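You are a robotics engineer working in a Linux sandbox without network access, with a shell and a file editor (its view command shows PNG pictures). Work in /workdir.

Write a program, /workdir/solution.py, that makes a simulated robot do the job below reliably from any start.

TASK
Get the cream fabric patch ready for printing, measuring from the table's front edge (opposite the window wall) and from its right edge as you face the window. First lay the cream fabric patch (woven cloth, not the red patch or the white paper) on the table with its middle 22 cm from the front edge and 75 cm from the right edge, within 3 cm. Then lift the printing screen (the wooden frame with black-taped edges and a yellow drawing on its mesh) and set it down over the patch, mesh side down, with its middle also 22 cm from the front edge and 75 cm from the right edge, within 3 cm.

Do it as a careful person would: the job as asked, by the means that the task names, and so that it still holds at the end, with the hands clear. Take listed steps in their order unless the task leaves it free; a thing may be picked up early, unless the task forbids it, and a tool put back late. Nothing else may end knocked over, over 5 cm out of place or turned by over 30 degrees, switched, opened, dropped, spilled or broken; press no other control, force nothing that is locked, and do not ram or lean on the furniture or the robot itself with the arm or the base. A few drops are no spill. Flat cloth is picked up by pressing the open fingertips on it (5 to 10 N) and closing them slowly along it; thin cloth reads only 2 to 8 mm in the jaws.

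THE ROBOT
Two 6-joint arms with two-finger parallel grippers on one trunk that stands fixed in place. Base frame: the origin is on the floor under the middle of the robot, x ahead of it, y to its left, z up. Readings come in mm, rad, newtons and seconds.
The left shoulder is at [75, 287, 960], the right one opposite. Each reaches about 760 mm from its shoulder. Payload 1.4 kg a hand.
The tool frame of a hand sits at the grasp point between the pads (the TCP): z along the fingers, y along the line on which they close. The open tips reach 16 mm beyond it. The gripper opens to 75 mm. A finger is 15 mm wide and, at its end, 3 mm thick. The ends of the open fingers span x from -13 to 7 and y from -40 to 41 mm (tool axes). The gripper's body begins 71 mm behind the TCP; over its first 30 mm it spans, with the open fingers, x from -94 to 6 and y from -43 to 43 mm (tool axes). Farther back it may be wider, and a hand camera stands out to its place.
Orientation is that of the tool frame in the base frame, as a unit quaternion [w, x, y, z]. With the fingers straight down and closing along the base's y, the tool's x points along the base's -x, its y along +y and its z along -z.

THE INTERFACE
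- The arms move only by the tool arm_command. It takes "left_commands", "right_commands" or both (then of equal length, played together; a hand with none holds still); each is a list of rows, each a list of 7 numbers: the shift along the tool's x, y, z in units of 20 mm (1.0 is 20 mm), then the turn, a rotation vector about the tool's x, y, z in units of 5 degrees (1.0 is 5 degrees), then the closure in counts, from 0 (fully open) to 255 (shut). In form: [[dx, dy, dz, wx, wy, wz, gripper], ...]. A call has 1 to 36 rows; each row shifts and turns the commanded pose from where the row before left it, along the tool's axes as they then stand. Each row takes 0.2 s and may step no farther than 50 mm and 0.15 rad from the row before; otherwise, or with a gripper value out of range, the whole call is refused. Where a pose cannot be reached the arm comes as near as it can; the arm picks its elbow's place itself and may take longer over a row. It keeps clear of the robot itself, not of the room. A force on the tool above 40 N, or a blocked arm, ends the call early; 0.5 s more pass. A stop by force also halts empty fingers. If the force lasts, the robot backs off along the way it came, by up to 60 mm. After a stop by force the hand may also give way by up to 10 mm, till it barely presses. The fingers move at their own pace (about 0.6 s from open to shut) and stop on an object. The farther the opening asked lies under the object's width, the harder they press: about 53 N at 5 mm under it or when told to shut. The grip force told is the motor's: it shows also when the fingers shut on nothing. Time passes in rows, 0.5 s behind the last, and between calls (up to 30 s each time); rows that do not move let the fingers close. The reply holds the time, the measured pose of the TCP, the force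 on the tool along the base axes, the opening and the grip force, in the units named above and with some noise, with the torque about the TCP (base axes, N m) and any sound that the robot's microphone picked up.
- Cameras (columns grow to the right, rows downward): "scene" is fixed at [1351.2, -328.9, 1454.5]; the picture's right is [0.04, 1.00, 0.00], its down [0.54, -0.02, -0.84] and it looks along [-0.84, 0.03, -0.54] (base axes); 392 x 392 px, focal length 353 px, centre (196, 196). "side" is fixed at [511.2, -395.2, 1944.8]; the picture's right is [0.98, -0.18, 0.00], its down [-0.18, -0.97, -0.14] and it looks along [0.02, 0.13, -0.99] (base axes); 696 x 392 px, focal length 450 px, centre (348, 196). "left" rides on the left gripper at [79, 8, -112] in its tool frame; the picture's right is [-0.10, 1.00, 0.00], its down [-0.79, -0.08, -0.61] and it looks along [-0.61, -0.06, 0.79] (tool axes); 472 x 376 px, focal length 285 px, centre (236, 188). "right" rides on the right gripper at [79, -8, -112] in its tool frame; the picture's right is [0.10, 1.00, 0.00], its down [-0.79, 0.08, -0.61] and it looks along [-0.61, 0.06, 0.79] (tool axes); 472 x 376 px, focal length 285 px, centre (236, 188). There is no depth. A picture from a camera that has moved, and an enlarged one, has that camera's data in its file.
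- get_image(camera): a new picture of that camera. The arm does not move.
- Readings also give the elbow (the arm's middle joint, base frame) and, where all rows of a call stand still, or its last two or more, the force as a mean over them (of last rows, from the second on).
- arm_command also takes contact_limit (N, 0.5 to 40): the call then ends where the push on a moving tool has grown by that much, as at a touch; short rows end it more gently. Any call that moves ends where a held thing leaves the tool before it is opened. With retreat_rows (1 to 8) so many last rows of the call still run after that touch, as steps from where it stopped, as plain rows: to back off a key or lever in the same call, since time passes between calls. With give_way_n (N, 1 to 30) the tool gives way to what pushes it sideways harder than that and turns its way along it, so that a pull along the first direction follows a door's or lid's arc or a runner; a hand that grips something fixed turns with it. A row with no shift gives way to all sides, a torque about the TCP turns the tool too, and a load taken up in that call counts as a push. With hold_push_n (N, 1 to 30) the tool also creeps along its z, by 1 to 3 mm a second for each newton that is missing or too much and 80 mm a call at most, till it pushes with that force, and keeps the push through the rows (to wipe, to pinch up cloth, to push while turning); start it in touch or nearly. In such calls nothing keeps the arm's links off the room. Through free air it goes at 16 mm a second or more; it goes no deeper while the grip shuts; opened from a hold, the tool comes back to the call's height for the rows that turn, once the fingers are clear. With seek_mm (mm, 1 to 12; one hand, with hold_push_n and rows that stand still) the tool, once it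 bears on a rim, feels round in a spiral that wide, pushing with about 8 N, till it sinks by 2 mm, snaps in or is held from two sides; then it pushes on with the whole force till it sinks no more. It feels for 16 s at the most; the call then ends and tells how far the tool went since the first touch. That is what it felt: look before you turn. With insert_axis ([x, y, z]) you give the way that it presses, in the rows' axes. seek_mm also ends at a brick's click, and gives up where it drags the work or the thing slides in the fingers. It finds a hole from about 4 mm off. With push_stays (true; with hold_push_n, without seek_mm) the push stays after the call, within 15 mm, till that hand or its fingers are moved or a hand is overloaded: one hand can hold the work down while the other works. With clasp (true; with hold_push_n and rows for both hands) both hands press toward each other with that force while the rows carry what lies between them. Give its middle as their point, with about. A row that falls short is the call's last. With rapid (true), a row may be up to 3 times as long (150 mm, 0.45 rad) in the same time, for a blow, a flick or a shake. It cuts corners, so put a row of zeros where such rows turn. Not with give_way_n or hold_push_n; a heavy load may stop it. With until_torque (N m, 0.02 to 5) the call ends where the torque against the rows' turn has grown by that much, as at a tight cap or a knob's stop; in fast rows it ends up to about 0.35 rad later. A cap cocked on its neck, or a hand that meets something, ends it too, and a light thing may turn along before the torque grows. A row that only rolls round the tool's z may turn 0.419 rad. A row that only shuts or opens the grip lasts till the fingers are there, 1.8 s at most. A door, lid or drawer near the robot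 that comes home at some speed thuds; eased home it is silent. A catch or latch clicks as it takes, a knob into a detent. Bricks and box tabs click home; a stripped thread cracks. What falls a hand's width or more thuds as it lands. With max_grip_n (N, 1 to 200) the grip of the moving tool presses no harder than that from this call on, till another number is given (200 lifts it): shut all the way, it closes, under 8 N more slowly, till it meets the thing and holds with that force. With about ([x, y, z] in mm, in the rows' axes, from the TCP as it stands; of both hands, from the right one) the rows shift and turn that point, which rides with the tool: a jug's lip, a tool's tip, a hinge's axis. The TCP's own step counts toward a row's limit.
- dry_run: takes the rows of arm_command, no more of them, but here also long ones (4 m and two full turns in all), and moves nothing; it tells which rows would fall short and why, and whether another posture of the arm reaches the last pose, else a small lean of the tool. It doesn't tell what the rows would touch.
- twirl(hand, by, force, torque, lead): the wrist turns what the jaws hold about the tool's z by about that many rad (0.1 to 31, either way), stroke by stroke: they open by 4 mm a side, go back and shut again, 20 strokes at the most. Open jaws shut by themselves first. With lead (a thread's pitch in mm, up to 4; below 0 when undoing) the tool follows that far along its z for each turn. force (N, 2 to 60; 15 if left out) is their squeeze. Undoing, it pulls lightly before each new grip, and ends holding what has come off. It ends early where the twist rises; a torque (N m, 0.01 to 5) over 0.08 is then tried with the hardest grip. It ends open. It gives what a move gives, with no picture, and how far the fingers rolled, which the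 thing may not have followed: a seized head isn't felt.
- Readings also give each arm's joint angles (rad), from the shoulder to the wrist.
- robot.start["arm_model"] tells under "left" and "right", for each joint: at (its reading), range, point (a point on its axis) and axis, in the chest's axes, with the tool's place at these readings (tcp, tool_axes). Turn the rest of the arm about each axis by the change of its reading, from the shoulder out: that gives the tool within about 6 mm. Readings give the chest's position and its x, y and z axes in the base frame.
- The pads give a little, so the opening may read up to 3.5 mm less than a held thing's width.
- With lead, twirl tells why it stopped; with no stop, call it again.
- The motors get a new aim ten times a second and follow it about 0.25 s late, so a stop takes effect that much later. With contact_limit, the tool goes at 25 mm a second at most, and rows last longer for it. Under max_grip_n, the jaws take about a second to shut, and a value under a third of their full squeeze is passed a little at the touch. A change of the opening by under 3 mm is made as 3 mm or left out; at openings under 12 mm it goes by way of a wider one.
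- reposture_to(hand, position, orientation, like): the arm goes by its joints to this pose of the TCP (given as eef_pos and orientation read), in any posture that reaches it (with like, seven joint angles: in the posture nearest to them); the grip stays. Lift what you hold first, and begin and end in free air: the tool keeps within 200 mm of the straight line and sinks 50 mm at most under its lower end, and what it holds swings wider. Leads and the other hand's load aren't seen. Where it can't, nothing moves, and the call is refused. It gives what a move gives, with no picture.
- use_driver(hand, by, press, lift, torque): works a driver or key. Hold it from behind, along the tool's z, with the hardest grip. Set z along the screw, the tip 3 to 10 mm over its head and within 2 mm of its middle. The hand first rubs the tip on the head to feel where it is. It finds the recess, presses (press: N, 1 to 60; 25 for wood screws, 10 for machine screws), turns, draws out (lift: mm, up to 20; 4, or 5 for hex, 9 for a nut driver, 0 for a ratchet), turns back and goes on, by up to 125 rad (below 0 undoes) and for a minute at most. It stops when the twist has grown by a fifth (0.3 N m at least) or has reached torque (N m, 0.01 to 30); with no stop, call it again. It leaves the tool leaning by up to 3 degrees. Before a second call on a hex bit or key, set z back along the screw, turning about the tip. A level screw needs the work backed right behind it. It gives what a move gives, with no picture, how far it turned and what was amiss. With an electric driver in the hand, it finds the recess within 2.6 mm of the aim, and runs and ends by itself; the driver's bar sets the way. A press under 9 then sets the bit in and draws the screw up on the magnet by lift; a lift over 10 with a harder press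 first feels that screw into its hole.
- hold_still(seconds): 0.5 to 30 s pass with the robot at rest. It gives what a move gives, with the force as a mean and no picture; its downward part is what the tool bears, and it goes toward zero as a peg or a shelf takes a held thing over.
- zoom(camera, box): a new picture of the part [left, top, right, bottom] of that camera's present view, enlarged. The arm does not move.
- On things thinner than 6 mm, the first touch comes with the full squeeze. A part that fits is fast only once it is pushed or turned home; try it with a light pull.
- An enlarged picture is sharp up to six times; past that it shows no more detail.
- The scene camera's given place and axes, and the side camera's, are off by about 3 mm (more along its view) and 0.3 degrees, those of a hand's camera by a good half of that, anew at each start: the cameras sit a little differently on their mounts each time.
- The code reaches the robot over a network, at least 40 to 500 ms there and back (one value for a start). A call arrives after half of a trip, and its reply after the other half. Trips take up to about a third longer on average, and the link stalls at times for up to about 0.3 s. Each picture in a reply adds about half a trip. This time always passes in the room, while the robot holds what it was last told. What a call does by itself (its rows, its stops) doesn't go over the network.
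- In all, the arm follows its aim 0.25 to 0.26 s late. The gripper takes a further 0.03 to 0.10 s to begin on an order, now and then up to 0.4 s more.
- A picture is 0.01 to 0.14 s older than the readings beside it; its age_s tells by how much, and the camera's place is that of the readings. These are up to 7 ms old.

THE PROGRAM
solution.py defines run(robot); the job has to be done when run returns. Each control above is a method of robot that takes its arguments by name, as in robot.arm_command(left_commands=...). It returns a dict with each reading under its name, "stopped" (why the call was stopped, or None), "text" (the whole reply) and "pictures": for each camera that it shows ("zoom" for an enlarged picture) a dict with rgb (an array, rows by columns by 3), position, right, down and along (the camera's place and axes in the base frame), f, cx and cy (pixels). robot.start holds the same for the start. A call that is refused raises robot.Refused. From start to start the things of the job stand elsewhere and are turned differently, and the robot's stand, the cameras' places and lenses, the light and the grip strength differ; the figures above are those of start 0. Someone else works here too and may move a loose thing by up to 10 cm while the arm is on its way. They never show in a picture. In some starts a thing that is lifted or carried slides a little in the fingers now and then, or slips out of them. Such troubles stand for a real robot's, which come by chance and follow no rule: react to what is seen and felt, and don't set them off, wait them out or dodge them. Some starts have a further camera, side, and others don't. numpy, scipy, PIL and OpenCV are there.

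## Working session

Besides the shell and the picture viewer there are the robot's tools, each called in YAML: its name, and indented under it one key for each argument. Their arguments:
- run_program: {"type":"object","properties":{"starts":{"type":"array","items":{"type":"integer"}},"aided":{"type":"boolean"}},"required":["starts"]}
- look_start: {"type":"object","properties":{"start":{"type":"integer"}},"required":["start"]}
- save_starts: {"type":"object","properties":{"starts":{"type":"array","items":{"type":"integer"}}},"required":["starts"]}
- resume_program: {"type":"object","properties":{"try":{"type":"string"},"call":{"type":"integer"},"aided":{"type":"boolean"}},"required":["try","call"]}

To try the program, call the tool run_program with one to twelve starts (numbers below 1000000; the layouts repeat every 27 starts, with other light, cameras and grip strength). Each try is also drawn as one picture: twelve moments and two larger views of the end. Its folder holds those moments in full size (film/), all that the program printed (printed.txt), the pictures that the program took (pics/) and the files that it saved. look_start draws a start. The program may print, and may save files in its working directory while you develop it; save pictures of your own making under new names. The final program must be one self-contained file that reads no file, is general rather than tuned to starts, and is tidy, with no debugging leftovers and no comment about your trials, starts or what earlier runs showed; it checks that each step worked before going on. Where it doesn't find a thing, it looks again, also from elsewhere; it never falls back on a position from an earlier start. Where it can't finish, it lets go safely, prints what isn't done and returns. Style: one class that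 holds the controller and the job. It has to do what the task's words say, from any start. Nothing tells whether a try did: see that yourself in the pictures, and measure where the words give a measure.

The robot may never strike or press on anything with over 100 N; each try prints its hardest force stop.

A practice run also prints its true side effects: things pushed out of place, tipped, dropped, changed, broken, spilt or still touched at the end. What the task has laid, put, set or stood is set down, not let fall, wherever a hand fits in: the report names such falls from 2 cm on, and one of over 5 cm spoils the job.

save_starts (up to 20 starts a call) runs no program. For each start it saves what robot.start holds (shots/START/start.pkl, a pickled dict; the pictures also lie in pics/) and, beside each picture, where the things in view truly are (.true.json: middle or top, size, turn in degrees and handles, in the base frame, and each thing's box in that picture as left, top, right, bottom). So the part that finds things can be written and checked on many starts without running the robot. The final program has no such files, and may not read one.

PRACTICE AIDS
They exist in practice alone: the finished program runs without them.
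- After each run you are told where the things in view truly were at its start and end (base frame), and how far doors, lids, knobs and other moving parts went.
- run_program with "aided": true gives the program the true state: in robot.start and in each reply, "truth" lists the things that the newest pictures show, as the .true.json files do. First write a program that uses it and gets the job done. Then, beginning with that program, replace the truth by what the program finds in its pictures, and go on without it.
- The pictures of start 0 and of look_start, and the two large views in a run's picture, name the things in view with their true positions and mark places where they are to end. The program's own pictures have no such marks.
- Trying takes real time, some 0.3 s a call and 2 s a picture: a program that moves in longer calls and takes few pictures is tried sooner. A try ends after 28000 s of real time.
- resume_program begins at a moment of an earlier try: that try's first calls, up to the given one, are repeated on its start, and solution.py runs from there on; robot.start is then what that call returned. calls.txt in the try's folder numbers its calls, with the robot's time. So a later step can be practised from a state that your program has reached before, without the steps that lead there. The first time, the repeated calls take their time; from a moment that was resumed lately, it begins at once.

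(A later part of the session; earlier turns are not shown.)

```bash
cd /workdir; ls; ls dev runs; cat dev/vis.py
```

```text
dev
pics
runs
shots
solution.py
start0
dev:
e1.py
e2.py
e3.py
e4.py
edges.pkl
geo.py
kin.py
lib0.py
mont.py
pm.py
t1.py
t2.py
t3.py
t4.py
t5.py
t6.py
v
vis.py

runs:
003_start0
004_start0
005_start0
006_start0
007_start0
import numpy as np, cv2
from scipy import ndimage
from scipy.spatial.transform import Rotation
UP=np.array([0.,0.,1.])
def turn(v): return Rotation.from_rotvec(np.asarray(v,float),degrees=True).as_matrix()
def project(pic,pts):
    d=pts-pic['position']; z=np.maximum(d@pic['along'],1e-3)
    return np.stack([pic['cx']+pic['f']*(d@pic['right'])/z, pic['cy']+pic['f']*(d@pic['down'])/z],-1)
def prepare(pic,mask=None):
    v=dict(pic)
    rgb=pic['rgb'].astype(np.float32)
    v['pale']=np.log(np.minimum(rgb[...,1],rgb.mean(-1))+20)
    if mask is not None: v['pale'][mask]=np.nan
    return v
def sample(view,pts,key='pale'):
    uv=project(view,pts)-0.5
    return ndimage.map_coordinates(view[key],[uv[...,1],uv[...,0]],order=1,cval=np.nan)
def outline(size,corner,step=8):
    P=[];N=[]
    for a in (0,1):
        half=size[1-a]/2-corner
        for s in (1,-1):
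            for t in np.linspace(-half,half,int(2*half/step)+1):
                p=np.zeros(3); n=np.zeros(3); p[a]=s*size[a]/2; p[1-a]=t; n[a]=s
                P.append(p);N.append(n)
    return np.array(P),np.array(N)
def grid(xs,ys,z):
    X,Y=np.meshgrid(xs,ys,indexing='ij'); return np.stack([X,Y,np.full(X.shape,float(z))],-1)
def candidates(views,shape,z,count=5,res=5.):
    xs=np.arange(100,1150,res); ys=np.arange(-1000,900,res)
    G=grid(xs,ys,z); gx=np.zeros(G.shape[:2]); gy=gx.copy(); seen=gx.copy()
    for v in views:
        m=ndimage.gaussian_filter(sample(v,G),1.0,truncate=2)
        a,b=np.gradient(m); ok=np.isfinite(a+b); n=np.hypot(a,b)+0.06
        gx+=np.where(ok,a/n,0); gy+=np.where(ok,b/n,0); seen+=ok
    gx,gy=[(g/np.maximum(seen,1)).astype(np.float32) for g in (gx,gy)]
    seen=(seen>0).astype(np.float32)
    P,N=shape; k=int(np.linalg.norm(P,axis=1).max()/res)+2
    best=np.full(gx.shape,-1.); arg=np.zeros(gx.shape)
    for yaw in range(-90,90,4):
        R=turn([0,0,yaw]); i,j=np.round((P@R.T)[:,:2]/res+k).astype(int).T; n=N@R.T
        tot=[]
        for img,w in ((gx,-n[:,0]),(gy,-n[:,1]),(seen,1)):
            K=np.zeros((2*k+1,2*k+1),np.float32); np.add.at(K,(i,j),w)
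            tot.append(cv2.filter2D(img,-1,K,borderType=cv2.BORDER_CONSTANT))
        sc=(tot[0]+tot[1])/(0.5*tot[2]+0.5*len(P))
        arg[sc>best]=yaw; best=np.maximum(best,sc)
    out=[]
    for _ in range(count):
        i,j=np.unravel_index(best.argmax(),best.shape)
        out.append((best[i,j],G[i,j].copy(),turn([0,0,arg[i,j]])))
        best[np.linalg.norm(G-G[i,j],axis=-1)<50]=-1
    return out
def trace(view,pts,nor,reach):
    """offset of the bright-to-dark step along each normal, its contrast, and mm per pixel"""
    tan=np.cross(UP,nor)
    a=project(view,pts); dn=project(view,pts+nor)-a; dt=project(view,pts+tan)-a
    px=np.linalg.norm(dt,axis=1)/np.maximum(np.abs(dn[:,0]*dt[:,1]-dn[:,1]*dt[:,0]),1e-6)
    px=np.clip(px,0.2,30)
    s=np.linspace(-1,1,41)[None]*np.maximum(reach,2.5*px)[:,None]
    w=np.maximum(1.0*px,s[:,1]-s[:,0])[:,None]
    def prof(o): return np.mean([sample(view,pts[:,None]+o[...,None]*nor[:,None]+t*tan[:,None]) for t in(-2.5,0,2.5)],0)
    d=prof(s-w)-prof(s+w)
    full=np.isfinite(d[:,12:29]).all(1)
    d=np.nan_to_num(d); r=np.arange(len(pts)); k=(d*(1-0.3*np.linspace(-1,1,41)**2)).argmax(1)
    top=d[r,k]
    near=np.abs(s-s[r,k][:,None])<=1.5*w
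    wt=np.maximum(d-0.6*top[:,None],0)*near+1e-9
    off=(wt*s).sum(1)/wt.sum(1)
    return off,np.where(full,top,np.nan),px
def fit(views,shapes,pose,slack,pivot=None,reaches=(20,12,8,6,6)):
    """slack: prior sigma (mm x3, deg x3) about pivot"""
    p,R=pose[0].copy(),pose[1].copy(); c=p.copy() if pivot is None else pivot.copy(); tot=np.zeros(6); slack=np.asarray(slack,float)
    for reach in reaches:
        A=[];b=[];sg=[];seen=0
        for v,(P,N) in zip(views,shapes):
            pts=p+P@R.T; nor=N@R.T
            off,con,px=trace(v,pts,nor,reach); seen+=np.isfinite(con).sum(); ok=con>0.1
            ray=pts-v['position']
            e=nor-R[:,2]*((ray*nor).sum(1)/(ray@R[:,2]))[:,None]
            A.append(np.c_[e,np.radians(np.cross(pts-c,e))][ok]); b.append(off[ok]); sg.append(np.hypot(0.5*px,1.0)[ok])
        A,b,sg=np.concatenate(A),np.concatenate(b),np.concatenate(sg)
        x=np.zeros(6)
        for soft in (reach,reach/2,reach/4,reach/4,reach/4):
            w=1/sg**2/(1+((b-A@x)/np.maximum(soft,1.5*sg))**2)**2/4
            H=A.T@(A*w[:,None])+np.diag(slack**-2)
            x=np.linalg.solve(H,A.T@(w*b)-tot/slack**2)
        T=turn(x[3:]); p=c+x[:3]+T@(p-c); c=c+x[:3]; R=T@R; tot+=x
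    good=np.abs(b-A@x)<np.maximum(4,2*sg)
    return (p,R),good.sum()/max(seen,1),np.sqrt(np.diag(np.linalg.inv(H))),seen

def blob(mask,pic,pts,radius):
    depth=(pts-pic['position'])@pic['along']
    if depth.min()<10: return
    uv=project(pic,pts); a=np.linspace(0,2*np.pi,12,endpoint=False)
    ring=uv[:,None]+(pic['f']*radius/depth)[:,None,None]*np.c_[np.cos(a),np.sin(a)]
    cv2.fillConvexPoly(mask,cv2.convexHull(np.clip(ring.reshape(-1,2),-5000,5000).astype(np.int32)),1)
def finger(side,width):
    y=width/2
    return np.array([[x,side*(y+dy),z] for x,dy,z in [(-13,0,16),(7,2,16),(-50,0,-55),(18,0,-55),(-50,12,-55),(18,18,-55)]])
def robot_mask(pic,name,arms,r):
    mask=np.zeros(pic['rgb'].shape[:2],np.uint8)
    for hand,arm in arms.items():
        q=np.array(r[hand+'_joint angles'])[arm.keep]
        pts=arm.points(q); p=np.array(r[hand+'_eef_pos']); qq=r[hand+'_orientation']; R=Rotation.from_quat([*qq[1:],qq[0]]).as_matrix()
        own=name==hand
        for side in(1,-1): blob(mask,pic,p+finger(side,r[hand+'_grip_width'])@R.T,3 if own else 10)
        if own:
            mask[272:]=1; continue
        body=p+np.array([[-80,35,-80],[-80,-35,-80],[0,35,-80],[0,-35,-80]])@R.T
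        blob(mask,pic,np.vstack([body,pts[5]]),35)
        blob(mask,pic,p+np.array([[0,0,-100],[85,0,-115]])@R.T,30)
        for a,b in zip(pts,pts[1:]): blob(mask,pic,np.array([a,b]),62)
    return mask>0
def line_scores(view,z,origin,normal,span,depth,angles,res=2.):
    """evidence for a straight step at each (angle, offset)"""
    tan=np.cross(UP,normal); d=np.arange(*depth,res); t=np.arange(*span,4.)
    out=[];seen=[]
    for ang in angles:
        G=origin+(d[:,None]+t*np.tan(np.radians(ang)))[...,None]*normal+t[None,:,None]*tan
        a=project(view,G); dn=project(view,G+normal)-a; dt=project(view,G+tan)-a
        px=np.clip(np.linalg.norm(dt,axis=-1)/np.maximum(np.abs(dn[...,0]*dt[...,1]-dn[...,1]*dt[...,0]),1e-6),1,10)[...,None]*normal
        m=[sample(view,G+k*px) for k in(-3.6,-1.2,1.2,3.6)]
        g=(m[2]-m[1])-0.5*((m[1]-m[0])+(m[3]-m[2]))
        g=np.where(g*(m[2]-m[1])>0,g,0*g)
        ok=np.isfinite(g); n=g.shape[1]//8*8
        g=g[:,:n].reshape(len(d),-1,8).mean(-1); ok=np.isfinite(g); g=np.abs(np.nan_to_num(g))
        out.append((g**2/(g**2+0.04**2)).sum(1)*32); seen.append(ok.sum(1)*32)
    return d,np.array(out),np.array(seen)

def learn(view,shape,pose):
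    P,N=shape; p,R=pose
    off,con,px=trace(view,p+P@R.T,N@R.T,6)
    ok=(con>0.1)&(np.abs(off)<7)
    return (P+off[:,None]*N)[ok],N[ok]
def aim(view,shape,pose,pivot,span=9,step=1.5):
    """coarse turn about the pivot that lays the outline on the picture"""
    P,N=shape; p,R=pose; pts=p+P@R.T; nor=N@R.T
    m=ndimage.gaussian_filter(view['pale'],3,truncate=2); gv,gu=np.gradient(m); n=np.hypot(gu,gv)+0.03
    v=dict(view,gu=gu/n,gv=gv/n)
    a=np.arange(-span,span+.1,step); W=np.stack(np.meshgrid(a,a,a),-1).reshape(-1,3); T=turn(W)
    Q=pivot+np.einsum('kij,nj->kni',T,pts-pivot); Qt=Q+np.einsum('kij,nj->kni',T,np.cross(UP,nor))
    t=project(view,Qt)-project(view,Q); t/=np.linalg.norm(t,axis=-1,keepdims=True)+1e-9
    s=sample(v,Q,'gu')*t[...,1]-sample(v,Q,'gv')*t[...,0]
    sc=np.nansum(s,1)/(0.5*np.isfinite(s).sum(1)+0.5*len(P))-0.0005*(W**2).sum(1)
    k=sc.argmax()
    return (pivot+T[k]@(p-pivot),T[k]@R),sc[k]
```

```bash
cd /workdir; cat dev/lib0.py dev/kin.py dev/geo.py dev/mont.py dev/pm.py; cat dev/e4.py
```

```text
import numpy as np, pickle, time, cv2
from scipy.spatial.transform import Rotation as Rot
np.set_printoptions(precision=1,suppress=True,linewidth=200)
DOWN=np.diag([-1.,1,-1])
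def rot(a,d): return Rot.from_euler(a,d,degrees=True).as_matrix()
def ori(yaw,tilt=0,roll=0): return rot('z',yaw)@rot('y',-tilt)@rot('x',roll)@DOWN
def qmat(q): return Rot.from_quat([q[1],q[2],q[3],q[0]]).as_matrix()
def proj(p,P):
    d=np.asarray(P,float)-p['position']; z=d@p['along']
    return np.stack([p['cx']+p['f']*(d@p['right'])/z,p['cy']+p['f']*(d@p['down'])/z],-1)
class B:
    def __init__(s,robot):
        s.robot=robot; s.r=dict(robot.start); s.cmd={h:s.pose(h) for h in('left','right')}; s.grip={'left':0,'right':0}
        s.cams=dict(robot.start.get('pictures',{})); s.truth={}; s.upd(robot.start)
    def upd(s,r):
        s.r.update(r)
        t=r.get('truth') or []
        if isinstance(t,dict): t=t.get('things',[])
        for x in t: s.truth[x['name']]=x
    def pose(s,h): return np.array(s.r[h+'_eef_pos'],float),qmat(s.r[h+'_orientation'])
    def log(s,h,tag):
        p,R=s.pose(h); cp,cR=s.cmd[h]
        extra=[l for l in s.r['text'].split('\n') if not l.startswith(('left_','right_','chest','clock')) and 'joints allow' not in l]
        print(f"[{s.r['clock']}] {tag} {h} p={p} dp={p-cp} dR={np.degrees(Rot.from_matrix(R@cR.T).as_rotvec())} F={np.array(s.r[h+'_contact_force'])} M={s.r[h+'_moment']} w={s.r[h+'_grip_width']} gf={s.r[h+'_grip_force']} stop={s.r['stopped']} {extra}")
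    def rows(s,h,way,step=30,turn=0.1,grip=None,tail=0):
        g=s.grip[h] if grip is None else grip; s.grip[h]=g
        p0,R0=s.cmd[h]; rows=[]
        for p1,R1 in way:
            p1=np.array(p1,float); R1=R0 if R1 is None else R1
            w=Rot.from_matrix(R0.T@R1).as_rotvec()
            n=int(max(1,np.ceil(np.linalg.norm(p1-p0)/step),np.ceil(np.linalg.norm(w)/turn)))
            for i in range(n):
                Ri=R0@Rot.from_rotvec(w*i/n).as_matrix()
                rows.append([*(Ri.T@(p1-p0)/n/20),*(np.degrees(w)/n/5),g])
            p0,R0=p1,R1
        s.cmd[h]=(p0,R0)
        return [[float(x) for x in r] for r in rows+[[0]*6+[g]]*tail]
    def send(s,h,rows,tag,**kw):
        for i in range(0,len(rows),36):
            r=s.robot.arm_command(**{h+'_commands':rows[i:i+36]},**kw); s.upd(r)
            if r['stopped']: break
        s.log(h,tag)
        if r['stopped'] or 'out of reach' in r['text'] or 'hold_push_n' in kw: s.cmd[h]=s.pose(h)
        return r
    def go(s,h,p,R=None,step=30,turn=0.1,grip=None,tail=0,tag='go',**kw):
        return s.send(h,s.rows(h,[(p,R)],step,turn,grip,tail),tag,**kw)
    def by(s,h,d,**kw): return s.go(h,s.cmd[h][0]+np.array(d,float),None,**kw)
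    def img(s,c):
        r=s.robot.get_image(camera=c); s.upd(r); return r['pictures'][c]
    def zoom(s,c,P,rad):
        p=s.cams[c]; uv=proj(p,P); d=(np.array(P)-p['position'])@p['along']; k=p['f']*rad/d; H,W=p['rgb'].shape[:2]
        r=s.robot.zoom(camera=c,box=[int(max(0,uv[0]-k)),int(max(0,uv[1]-k)),int(min(W,uv[0]+k)),int(min(H,uv[1]+k))]); s.upd(r); return r['pictures']['zoom']
    def tr(s,n): print('   truth',{k:v for k,v in s.truth[n].items() if k not in('box','corners','size')})
import numpy as np, pickle
from scipy.spatial.transform import Rotation as Rot
class Arm:
    def __init__(s,start,hand):
        m=start['arm_model'][hand]; keep=[i for i,a in enumerate(m['axis']) if np.linalg.norm(a)>0]
        s.keep=keep
        s.at=np.array(m['at'])[keep]; s.rng=np.array(m['range'])[keep]
        s.pt=np.array(m['point'])[keep]+start['chest position']; s.ax=np.array(m['axis'])[keep]; s.ax/=np.linalg.norm(s.ax,axis=1)[:,None]
        s.tcp=np.array(m['tcp'])+start['chest position']; s.R=Rot.from_matrix(np.array(m['tool_axes']).T).as_matrix()
    def fk(s,q):
        R=np.eye(3); t=np.zeros(3); P=[];A=[]
        Rs=Rot.from_rotvec(s.ax*(q-s.at)[:,None]).as_matrix()
        for i in range(6):
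            P.append(R@s.pt[i]+t); A.append(R@s.ax[i])
            t=R@(s.pt[i]-Rs[i]@s.pt[i])+t; R=R@Rs[i]
        p=R@s.tcp+t; P=np.array(P);A=np.array(A)
        J=np.vstack([np.cross(A,p-P).T,A.T*200])
        return p,R@s.R,J
    def ik(s,p,R,q=None):
        q=s.at.copy() if q is None else q.copy()
        for i in range(40):
            pp,RR,J=s.fk(q)
            e=np.r_[p-pp,Rot.from_matrix(R@RR.T).as_rotvec()*200]
            if np.linalg.norm(e)<0.2: break
            dq=J.T@np.linalg.solve(J@J.T+25*np.eye(6),e)
            dq*=min(1,0.4/np.abs(dq).max())
            q=np.clip(q+dq,s.rng[:,0],s.rng[:,1])
        return q,np.linalg.norm(e)
DOWN=np.diag([-1.,1,-1])
def ori(yaw,tilt=0,roll=0):
    # yaw about base z; tilt>0: fingers point to heading (camera goes down)
    return Rot.from_euler('z',yaw,degrees=True).as_matrix()@Rot.from_euler('y',-tilt,degrees=True).as_matrix()@Rot.from_euler('x',roll,degrees=True).as_matrix()@DOWN
def _points(s,q):
    R=np.eye(3); t=np.zeros(3); P=[]
    Rs=Rot.from_rotvec(s.ax*(q-s.at)[:,None]).as_matrix()
    for i in range(6):
        P.append(R@s.pt[i]+t); t=R@(s.pt[i]-Rs[i]@s.pt[i])+t; R=R@Rs[i]
    return np.array(P)
Arm.points=_points
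import numpy as np, cv2, json, pickle, glob
def pic(path):
    j=json.load(open(path[:-4]+'.json'))
    p={k:(np.array(v,float) if isinstance(v,list) else v) for k,v in j.items()}
    p['rgb']=np.ascontiguousarray(cv2.imread(path)[...,::-1]); return p
def proj(p,P):
    d=np.asarray(P,float)-p['position']
    z=d@p['along']
    return np.stack([p['cx']+p['f']*(d@p['right'])/z,p['cy']+p['f']*(d@p['down'])/z],-1)
def rect(p,x0,x1,y0,y1,z,res=1.0):
    # rows: x descending, cols: y descending (as seen by robot)
    xs=np.arange(x1,x0,-res); ys=np.arange(y1,y0,-res)
    X,Y=np.meshgrid(xs,ys,indexing='ij')
    uv=proj(p,np.stack([X,Y,np.full_like(X,z)],-1)).astype(np.float32)-0.5
    return cv2.remap(p['rgb'],uv[...,0],uv[...,1],cv2.INTER_CUBIC)
def truth(s):
    T={}
    for f in glob.glob(f'/workdir/shots/{s}/pics/*.true.json'):
        for t in json.load(open(f))['things']: T[t['name']]=t
    return T
import pickle,numpy as np,cv2,sys
def load(s): return pickle.load(open(f'/workdir/shots/{s}/start.pkl','rb'))
def mont(ims,cols,path,labels=None):
    h=max(i.shape[0] for i in ims); w=max(i.shape[1] for i in ims)
    rows=(len(ims)+cols-1)//cols
    M=np.zeros((rows*h,cols*w,3),np.uint8)
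    for k,i in enumerate(ims):
        if i.ndim==2: i=np.dstack([i]*3)
        i=np.ascontiguousarray(i).copy()
        if labels is not None: cv2.putText(i,str(labels[k]),(4,16),0,0.55,(255,0,255),2)
        M[k//cols*h:k//cols*h+i.shape[0],k%cols*w:k%cols*w+i.shape[1]]=i
    cv2.imwrite(path,M[...,::-1])
import sys,glob; sys.path.insert(0,'/workdir/dev')
from mont import *
d=glob.glob('/workdir/runs/'+sys.argv[1]+'*')[0]
fs=sorted(f for f in glob.glob(d+'/pics/*.png') if '/000_' not in f)
cols=int(sys.argv[2]) if len(sys.argv)>2 else 4
if len(sys.argv)>3:
    a,b=map(int,sys.argv[3].split(':')); fs=[f for f in fs if a<=int(f.split('/')[-1][:3])<=b]
ims=[cv2.imread(f)[...,::-1] for f in fs]
ims=[i if i.shape[1]<500 else cv2.resize(i,None,fx=.68,fy=.68,interpolation=cv2.INTER_AREA) for i in ims]
mont(ims,cols,'/workdir/dev/v/a.png',[f.split('/')[-1][:-4] for f in fs])
def run(robot):
    b=B(robot); h='left'
    for roll in (0,-4,4):
        c=np.array(b.truth['fabric patch']['centre']); g=c+[-10,0,0]
        R=ori(-20,20,roll)
        b.go(h,[g[0]-100,g[1]+35,1000],R)
        b.img(h); b.tr('fabric patch')
        b.go(h,[g[0],g[1],895],R)
        b.img(h)
        b.go(h,[g[0],g[1],845],R,step=4,tag='press',tail=2)
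        b.img(h)
        b.send(h,[[0,0,0,0,0,0,float(x)] for x in np.linspace(20,255,14)]+[[0,0,0,0,0,0,255]]*2,'pinch'); b.grip[h]=255
        b.img(h); b.zoom('scene',c,150); b.tr('fabric patch')
        b.go(h,[g[0],g[1],905],R,step=5,tag='lift')
        b.zoom('scene',c,150); b.tr('fabric patch')
        b.go(h,[g[0],g[1],868],R,step=5,tag='lower')
        b.send(h,[[0,0,0,0,0,0,float(x)] for x in np.linspace(255,0,10)],'open'); b.grip[h]=0
        b.go(h,[g[0],g[1],920],R,tag='up')
        b.zoom('scene',c,150); b.tr('fabric patch')
```

```bash
cd /workdir; cat dev/t4.py dev/t5.py dev/t6.py; cat dev/e3.py dev/e2.py; nproc; free -g
```

```text
import sys,os,time; sys.path.insert(0,'dev')
from mont import load; from geo import truth; from vis import *
np.set_printoptions(precision=1,suppress=True,linewidth=220)
S=sorted(int(x) for x in os.listdir('shots'))
SC=outline((291,394.5),42); PA=outline((218,170),8)
res={}
for s in S:
    d=load(s); T=truth(s)
    for cams in (['scene'],['side']):
        V=[prepare(d['pictures'][c]) for c in cams]
        for name,shape,z,key in (('scr',SC,868,'printing screen'),('pat',PA,851,'fabric patch')):
            t=time.time()
            C=candidates(V,shape,z); tc=np.array(T[key]['centre'])
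            k=int(np.argmin([np.linalg.norm(c[1][:2]-tc[:2]) for c in C]))
            (p,R),q,sd,n=fit(V,[shape]*len(V),C[k][1:],[30,30,.01,.001,.001,10])
            (p2,R2),q2,sd2,n=fit(V,[shape]*len(V),(p,R),[50,50,50,.001,.001,10],reaches=(8,6,6))
            oth=max(c[0] for i,c in enumerate(C) if i!=k)
            res.setdefault((cams[0],name),[]).append([s,k,C[k][0],oth,*(p-tc)[:2],np.degrees(np.arctan2(R[1,0],R[0,0])),q,n/len(shape[0]),p2[2]-z,time.time()-t])
np.set_printoptions(precision=2)
for k,v in res.items():
    v=np.array(v); print(k,'[s rank score other dx dy yaw q vis dz t]'); 
    for nm,f in(('mean',np.mean),('sd',np.std),('min',np.min),('max',np.max)): print('  ',nm,f(v,0)[1:])
    print('   notfirst',v[v[:,1]>0][:,:4].tolist())
import sys,os,time; sys.path.insert(0,'dev')
from mont import *; from geo import truth; from vis import *; from kin import Arm
np.set_printoptions(precision=1,suppress=True,linewidth=220)
S=sorted(int(x) for x in os.listdir('shots'))
ims=[]
for s in (1,2,39):
    d=load(s); arms={h:Arm(d,h) for h in('left','right')}
    for c in('side','scene','left','right'):
        p=d['pictures'][c]; m=robot_mask(p,c,arms,d); im=p['rgb'].copy(); im[m,0]=150; ims.append(im if c!='side' else cv2.resize(im,None,fx=.68,fy=.68))
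mont(ims,4,'dev/v/a.png')
box=np.array([[x,y,z] for x in(-154,154) for y in(-203,203) for z in(-9,9)])
rows=[]
for s in S:
    d=load(s); T=truth(s); arms={h:Arm(d,h) for h in('left','right')}; t=T['work table']['centre']; x0=t[0]-665; y0=t[1]-766
    o=f'{s:6d}'
    for c in('scene','side'):
        p=d['pictures'][c]; m=robot_mask(p,c,arms,d).astype(np.uint8)
        sc=np.array(T['printing screen']['centre'])
        blob(m,p,box+sc,14); blob(m,p,np.array(T['fabric patch']['corners']),12)
        v=prepare(p,m>0)
        for nm,org,nor,span,depth,true in (('F',np.array([0,-100,850.]),np.array([-1.,0,0]),(-600,600),(-600,-200),-x0),('R',np.array([x0+220,0,850.]),np.array([0,-1.,0]),(-220,500),(-sc[1],1100),-y0)):
            ang=np.arange(-1,1.1,.5)
            dd,sc_,seen=line_scores(v,850,org,nor,span,depth,ang)
            q=sc_/(seen+60); near=np.abs(dd-true)<20
            i,j=np.unravel_index(np.where(near,q,-1).argmax(),q.shape)
            k=np.where(~near,q.max(0),-1).argmax()
            o+=f' | {nm} {dd[j]-true:4.0f} q{q[i,j]:.2f} L{seen[i,j]:4d} o{q.max(0)[k]:.2f}@{dd[k]-true:4.0f}'
            rows.append((s,c=='side',nm=='R',dd[j]-true,q[i,j],seen[i,j],q.max(0)[k],dd[k]-true))
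    if S.index(s)<30: print(o)
pickle.dump(rows,open('dev/edges.pkl','wb'))
R=np.array(rows,float); np.set_printoptions(precision=2)
for c in(0,1):
  for e in(0,1):
    r=R[(R[:,1]==c)&(R[:,2]==e)&(R[:,5]>=96)]
    print(c,e,len(r),'err',r[:,3].mean(),r[:,3].std(),'q pct',np.percentile(r[:,4],[0,5,25,50]),'other',np.percentile(r[:,6],[50,90,100]))
    print(r[r[:,6]>r[:,4]*0.8][:,[0,3,4,5,6,7]].tolist().__repr__()[:0],[(int(a[0]),round(a[4],2),int(a[5]),round(a[6],2),int(a[7])) for a in r[r[:,6]>r[:,4]*0.8].tolist()])
import sys,os,time,glob; sys.path.insert(0,'dev')
from mont import *; from geo import *; from vis import *; from kin import Arm
np.set_printoptions(precision=1,suppress=True,linewidth=220)
SC=outline((291,394.5),42); PA=outline((218,170),8)
rv=lambda R: np.degrees(Rotation.from_matrix(R).as_rotvec())
d=load(0); v=prepare(d['pictures']['scene'])
pose=fit([v],[SC],(np.array([618,-456,868.]),np.eye(3)),[30,30,.01,.001,.001,10])[0]; L=learn(v,SC,pose); print(pose[0])
for f in sorted(glob.glob('runs/005*/pics/*scene.png'))[1:]:
    v=prepare(pic(f)); c=candidates([v],SC,885,1)[0]
    for sh in (L,):
        ps,q,sd,n=fit([v],[sh],c[1:],[30,30,30,5,5,10]); print(f[-13:],ps[0]-[0,0,9],rv(ps[1]),round(q,2),sd,end='   ')
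    z=(ps[0]+np.array([[x,y,z] for x in(-154,154) for y in(-203,203) for z in(-18,0)])@ps[1].T)[:,2]; print(z.min().round(),z.max().round())
# hand calibration
arms={h:Arm(d,h) for h in('left','right')}
for s in range(8):
    d=load(s); T=truth(s); arms={h:Arm(d,h) for h in('left','right')}
    tp=np.array(T['fabric patch']['centre']); p=d['pictures']['left']; hv=prepare(p,robot_mask(p,'left',arms,d)); tcp=np.array(d['left_eef_pos'])
    for c in('ideal','scene','side'):
        cc='scene' if c=='ideal' else c
        v=prepare(d['pictures'][cc],robot_mask(d['pictures'][cc],cc,arms,d))
        pose=fit([v],[PA],(tp,turn([0,0,-3])),[30,30,.01,.001,.001,10])[0]; L=PA if c=='ideal' else learn(v,PA,pose)
        p0,sc=aim(hv,L,pose,tcp); ps,q,sd,n=fit([hv],[L],p0,[8,8,6,5,5,5],tcp)
        E=pose[1]@ps[1].T; print(s,c,round(sc,2),round(q,2),n,rv(E),pose[0]+E@(tcp-ps[0])-tcp,sd)
d=load(0)
for f,tcp in (('002',[390.4,206.6,1002.5]),('004',[488,174.2,897.3])):
    p=pic(f'runs/007_start0/pics/{f}_left.png'); tcp=np.array(tcp)
    from kin import ori
    r=dict(d); r['left_eef_pos']=tcp; q=Rotation.from_matrix(ori(-20,20)).as_quat(); r['left_orientation']=[q[3],*q[:3]]
    hv=prepare(p,robot_mask(p,'left',{'left':arms['left']},r))
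    for c in('ideal','scene','side'):
        cc='scene' if c=='ideal' else c
        v=prepare(d['pictures'][cc]); pose=fit([v],[PA],(np.array([501,171,851.]),turn([0,0,-3])),[30,30,.01,.001,.001,10])[0]; L=PA if c=='ideal' else learn(v,PA,pose)
        p0,sc=aim(hv,L,pose,tcp); ps,q,sd,n=fit([hv],[L],p0,[8,8,6,5,5,5],tcp)
        E=pose[1]@ps[1].T; print(f,c,round(sc,2),round(q,2),n,rv(E),pose[0]+E@(tcp-ps[0])-tcp,sd,'closing axis slope',np.degrees((E@ori(-20,20))[2,1]).round(1))
def run(robot):
    b=B(robot); h='left'
    c=np.array(b.truth['fabric patch']['centre']); g=c+[-10,-30,0]
    R=ori(-25,25)
    b.go(h,[g[0],g[1],930],R)
    b.img(h)
    b.go(h,[g[0],g[1],885],R)
    b.go(h,[g[0],g[1],850],R,step=3,contact_limit=5,tag='touch')
    b.img(h)
    b.send(h,[[0,0,0,0,0,0,0]]*4,'press',hold_push_n=7)
    b.send(h,[[0,0,0,0,0,0,float(x)] for x in np.linspace(20,255,14)]+[[0,0,0,0,0,0,255]]*2,'pinch',hold_push_n=7); b.grip[h]=255
    b.img(h); b.zoom('side',c,200); b.tr('fabric patch')
    b.by(h,[0,0,25],step=5,tag='lift')
    b.img(h); b.zoom('scene',c,150); b.tr('fabric patch')
    b.go(h,b.cmd[h][0]+[50,-130,0],ori(-30,33),step=10,tag='drag')
    b.img(h); b.zoom('scene',c+[50,-130,0],150); b.tr('fabric patch')
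    b.by(h,[0,0,-20],step=5,tag='lower')
    b.send(h,[[0,0,0,0,0,0,float(x)] for x in np.linspace(255,0,10)],'open'); b.grip[h]=0
    b.img(h)
    b.by(h,[-60,40,60],tag='away')
    b.img(h); b.zoom('scene',c+[50,-130,0],150); b.tr('fabric patch')
def servo(b,h,p,R,n=2,**kw):
    for i in range(n):
        mp,mR=b.pose(h); cp,cR=b.cmd[h]
        b.go(h,cp+(p-mp),R@mR.T@cR,tag='servo',**kw)
def run(robot):
    b=B(robot); h='right'
    c=np.array(b.truth['printing screen']['centre']); g=c+[-139,0,0]
    R=ori(90,15)
    b.go(h,[330,-300,970],ori(30,10))
    b.go(h,[g[0],g[1],920],R)
    b.go(h,[g[0],g[1],890],R)
    b.go(h,[g[0],g[1],850],R,step=3,contact_limit=6,tag='touch')
    b.by(h,[0,0,0],grip=255,tail=2,tag='shut')
    p0,R0=b.pose(h)
    b.img(h); b.tr('printing screen')
    for dz,ro in [(10,2),(20,4),(30,4),(30,6),(30,4),(20,3)]:
        servo(b,h,p0+[0,0,dz],rot('y',-ro)@R0,step=4,turn=0.02)
        print(dz,ro,b.pose(h)[0]-p0,np.degrees(Rot.from_matrix(b.pose(h)[1]@R0.T).as_rotvec()))
        b.img('scene'); b.tr('printing screen')
    b.img(h)
    # swing
    servo(b,h,p0+[-40,100,30],rot('z',10)@rot('y',-4)@R0,step=10,turn=0.02)
    b.img('scene'); b.tr('printing screen')
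    b.img(h)
    b.upd(robot.hold_still(seconds=10)); b.log(h,'hold')
    b.img('scene'); b.tr('printing screen')
    for i in range(4):
        b.by(h,[0,0,-10],step=3,tag='down',tail=2)
        b.img('scene'); b.tr('printing screen')
    for i in range(4):
        b.go(h,b.cmd[h][0],rot('y',3)@b.cmd[h][1],turn=0.02,tag='roll',tail=2)
        b.img('scene'); b.tr('printing screen')
    b.by(h,[0,0,0],grip=0,tail=2,tag='open')
    b.by(h,[0,0,50],tail=2,tag='up')
    b.img('scene'); b.tr('printing screen')
2
               total        used        free      shared  buff/cache   available
Mem:               3           0           3           0           0           3
Swap:              0           0           0
```

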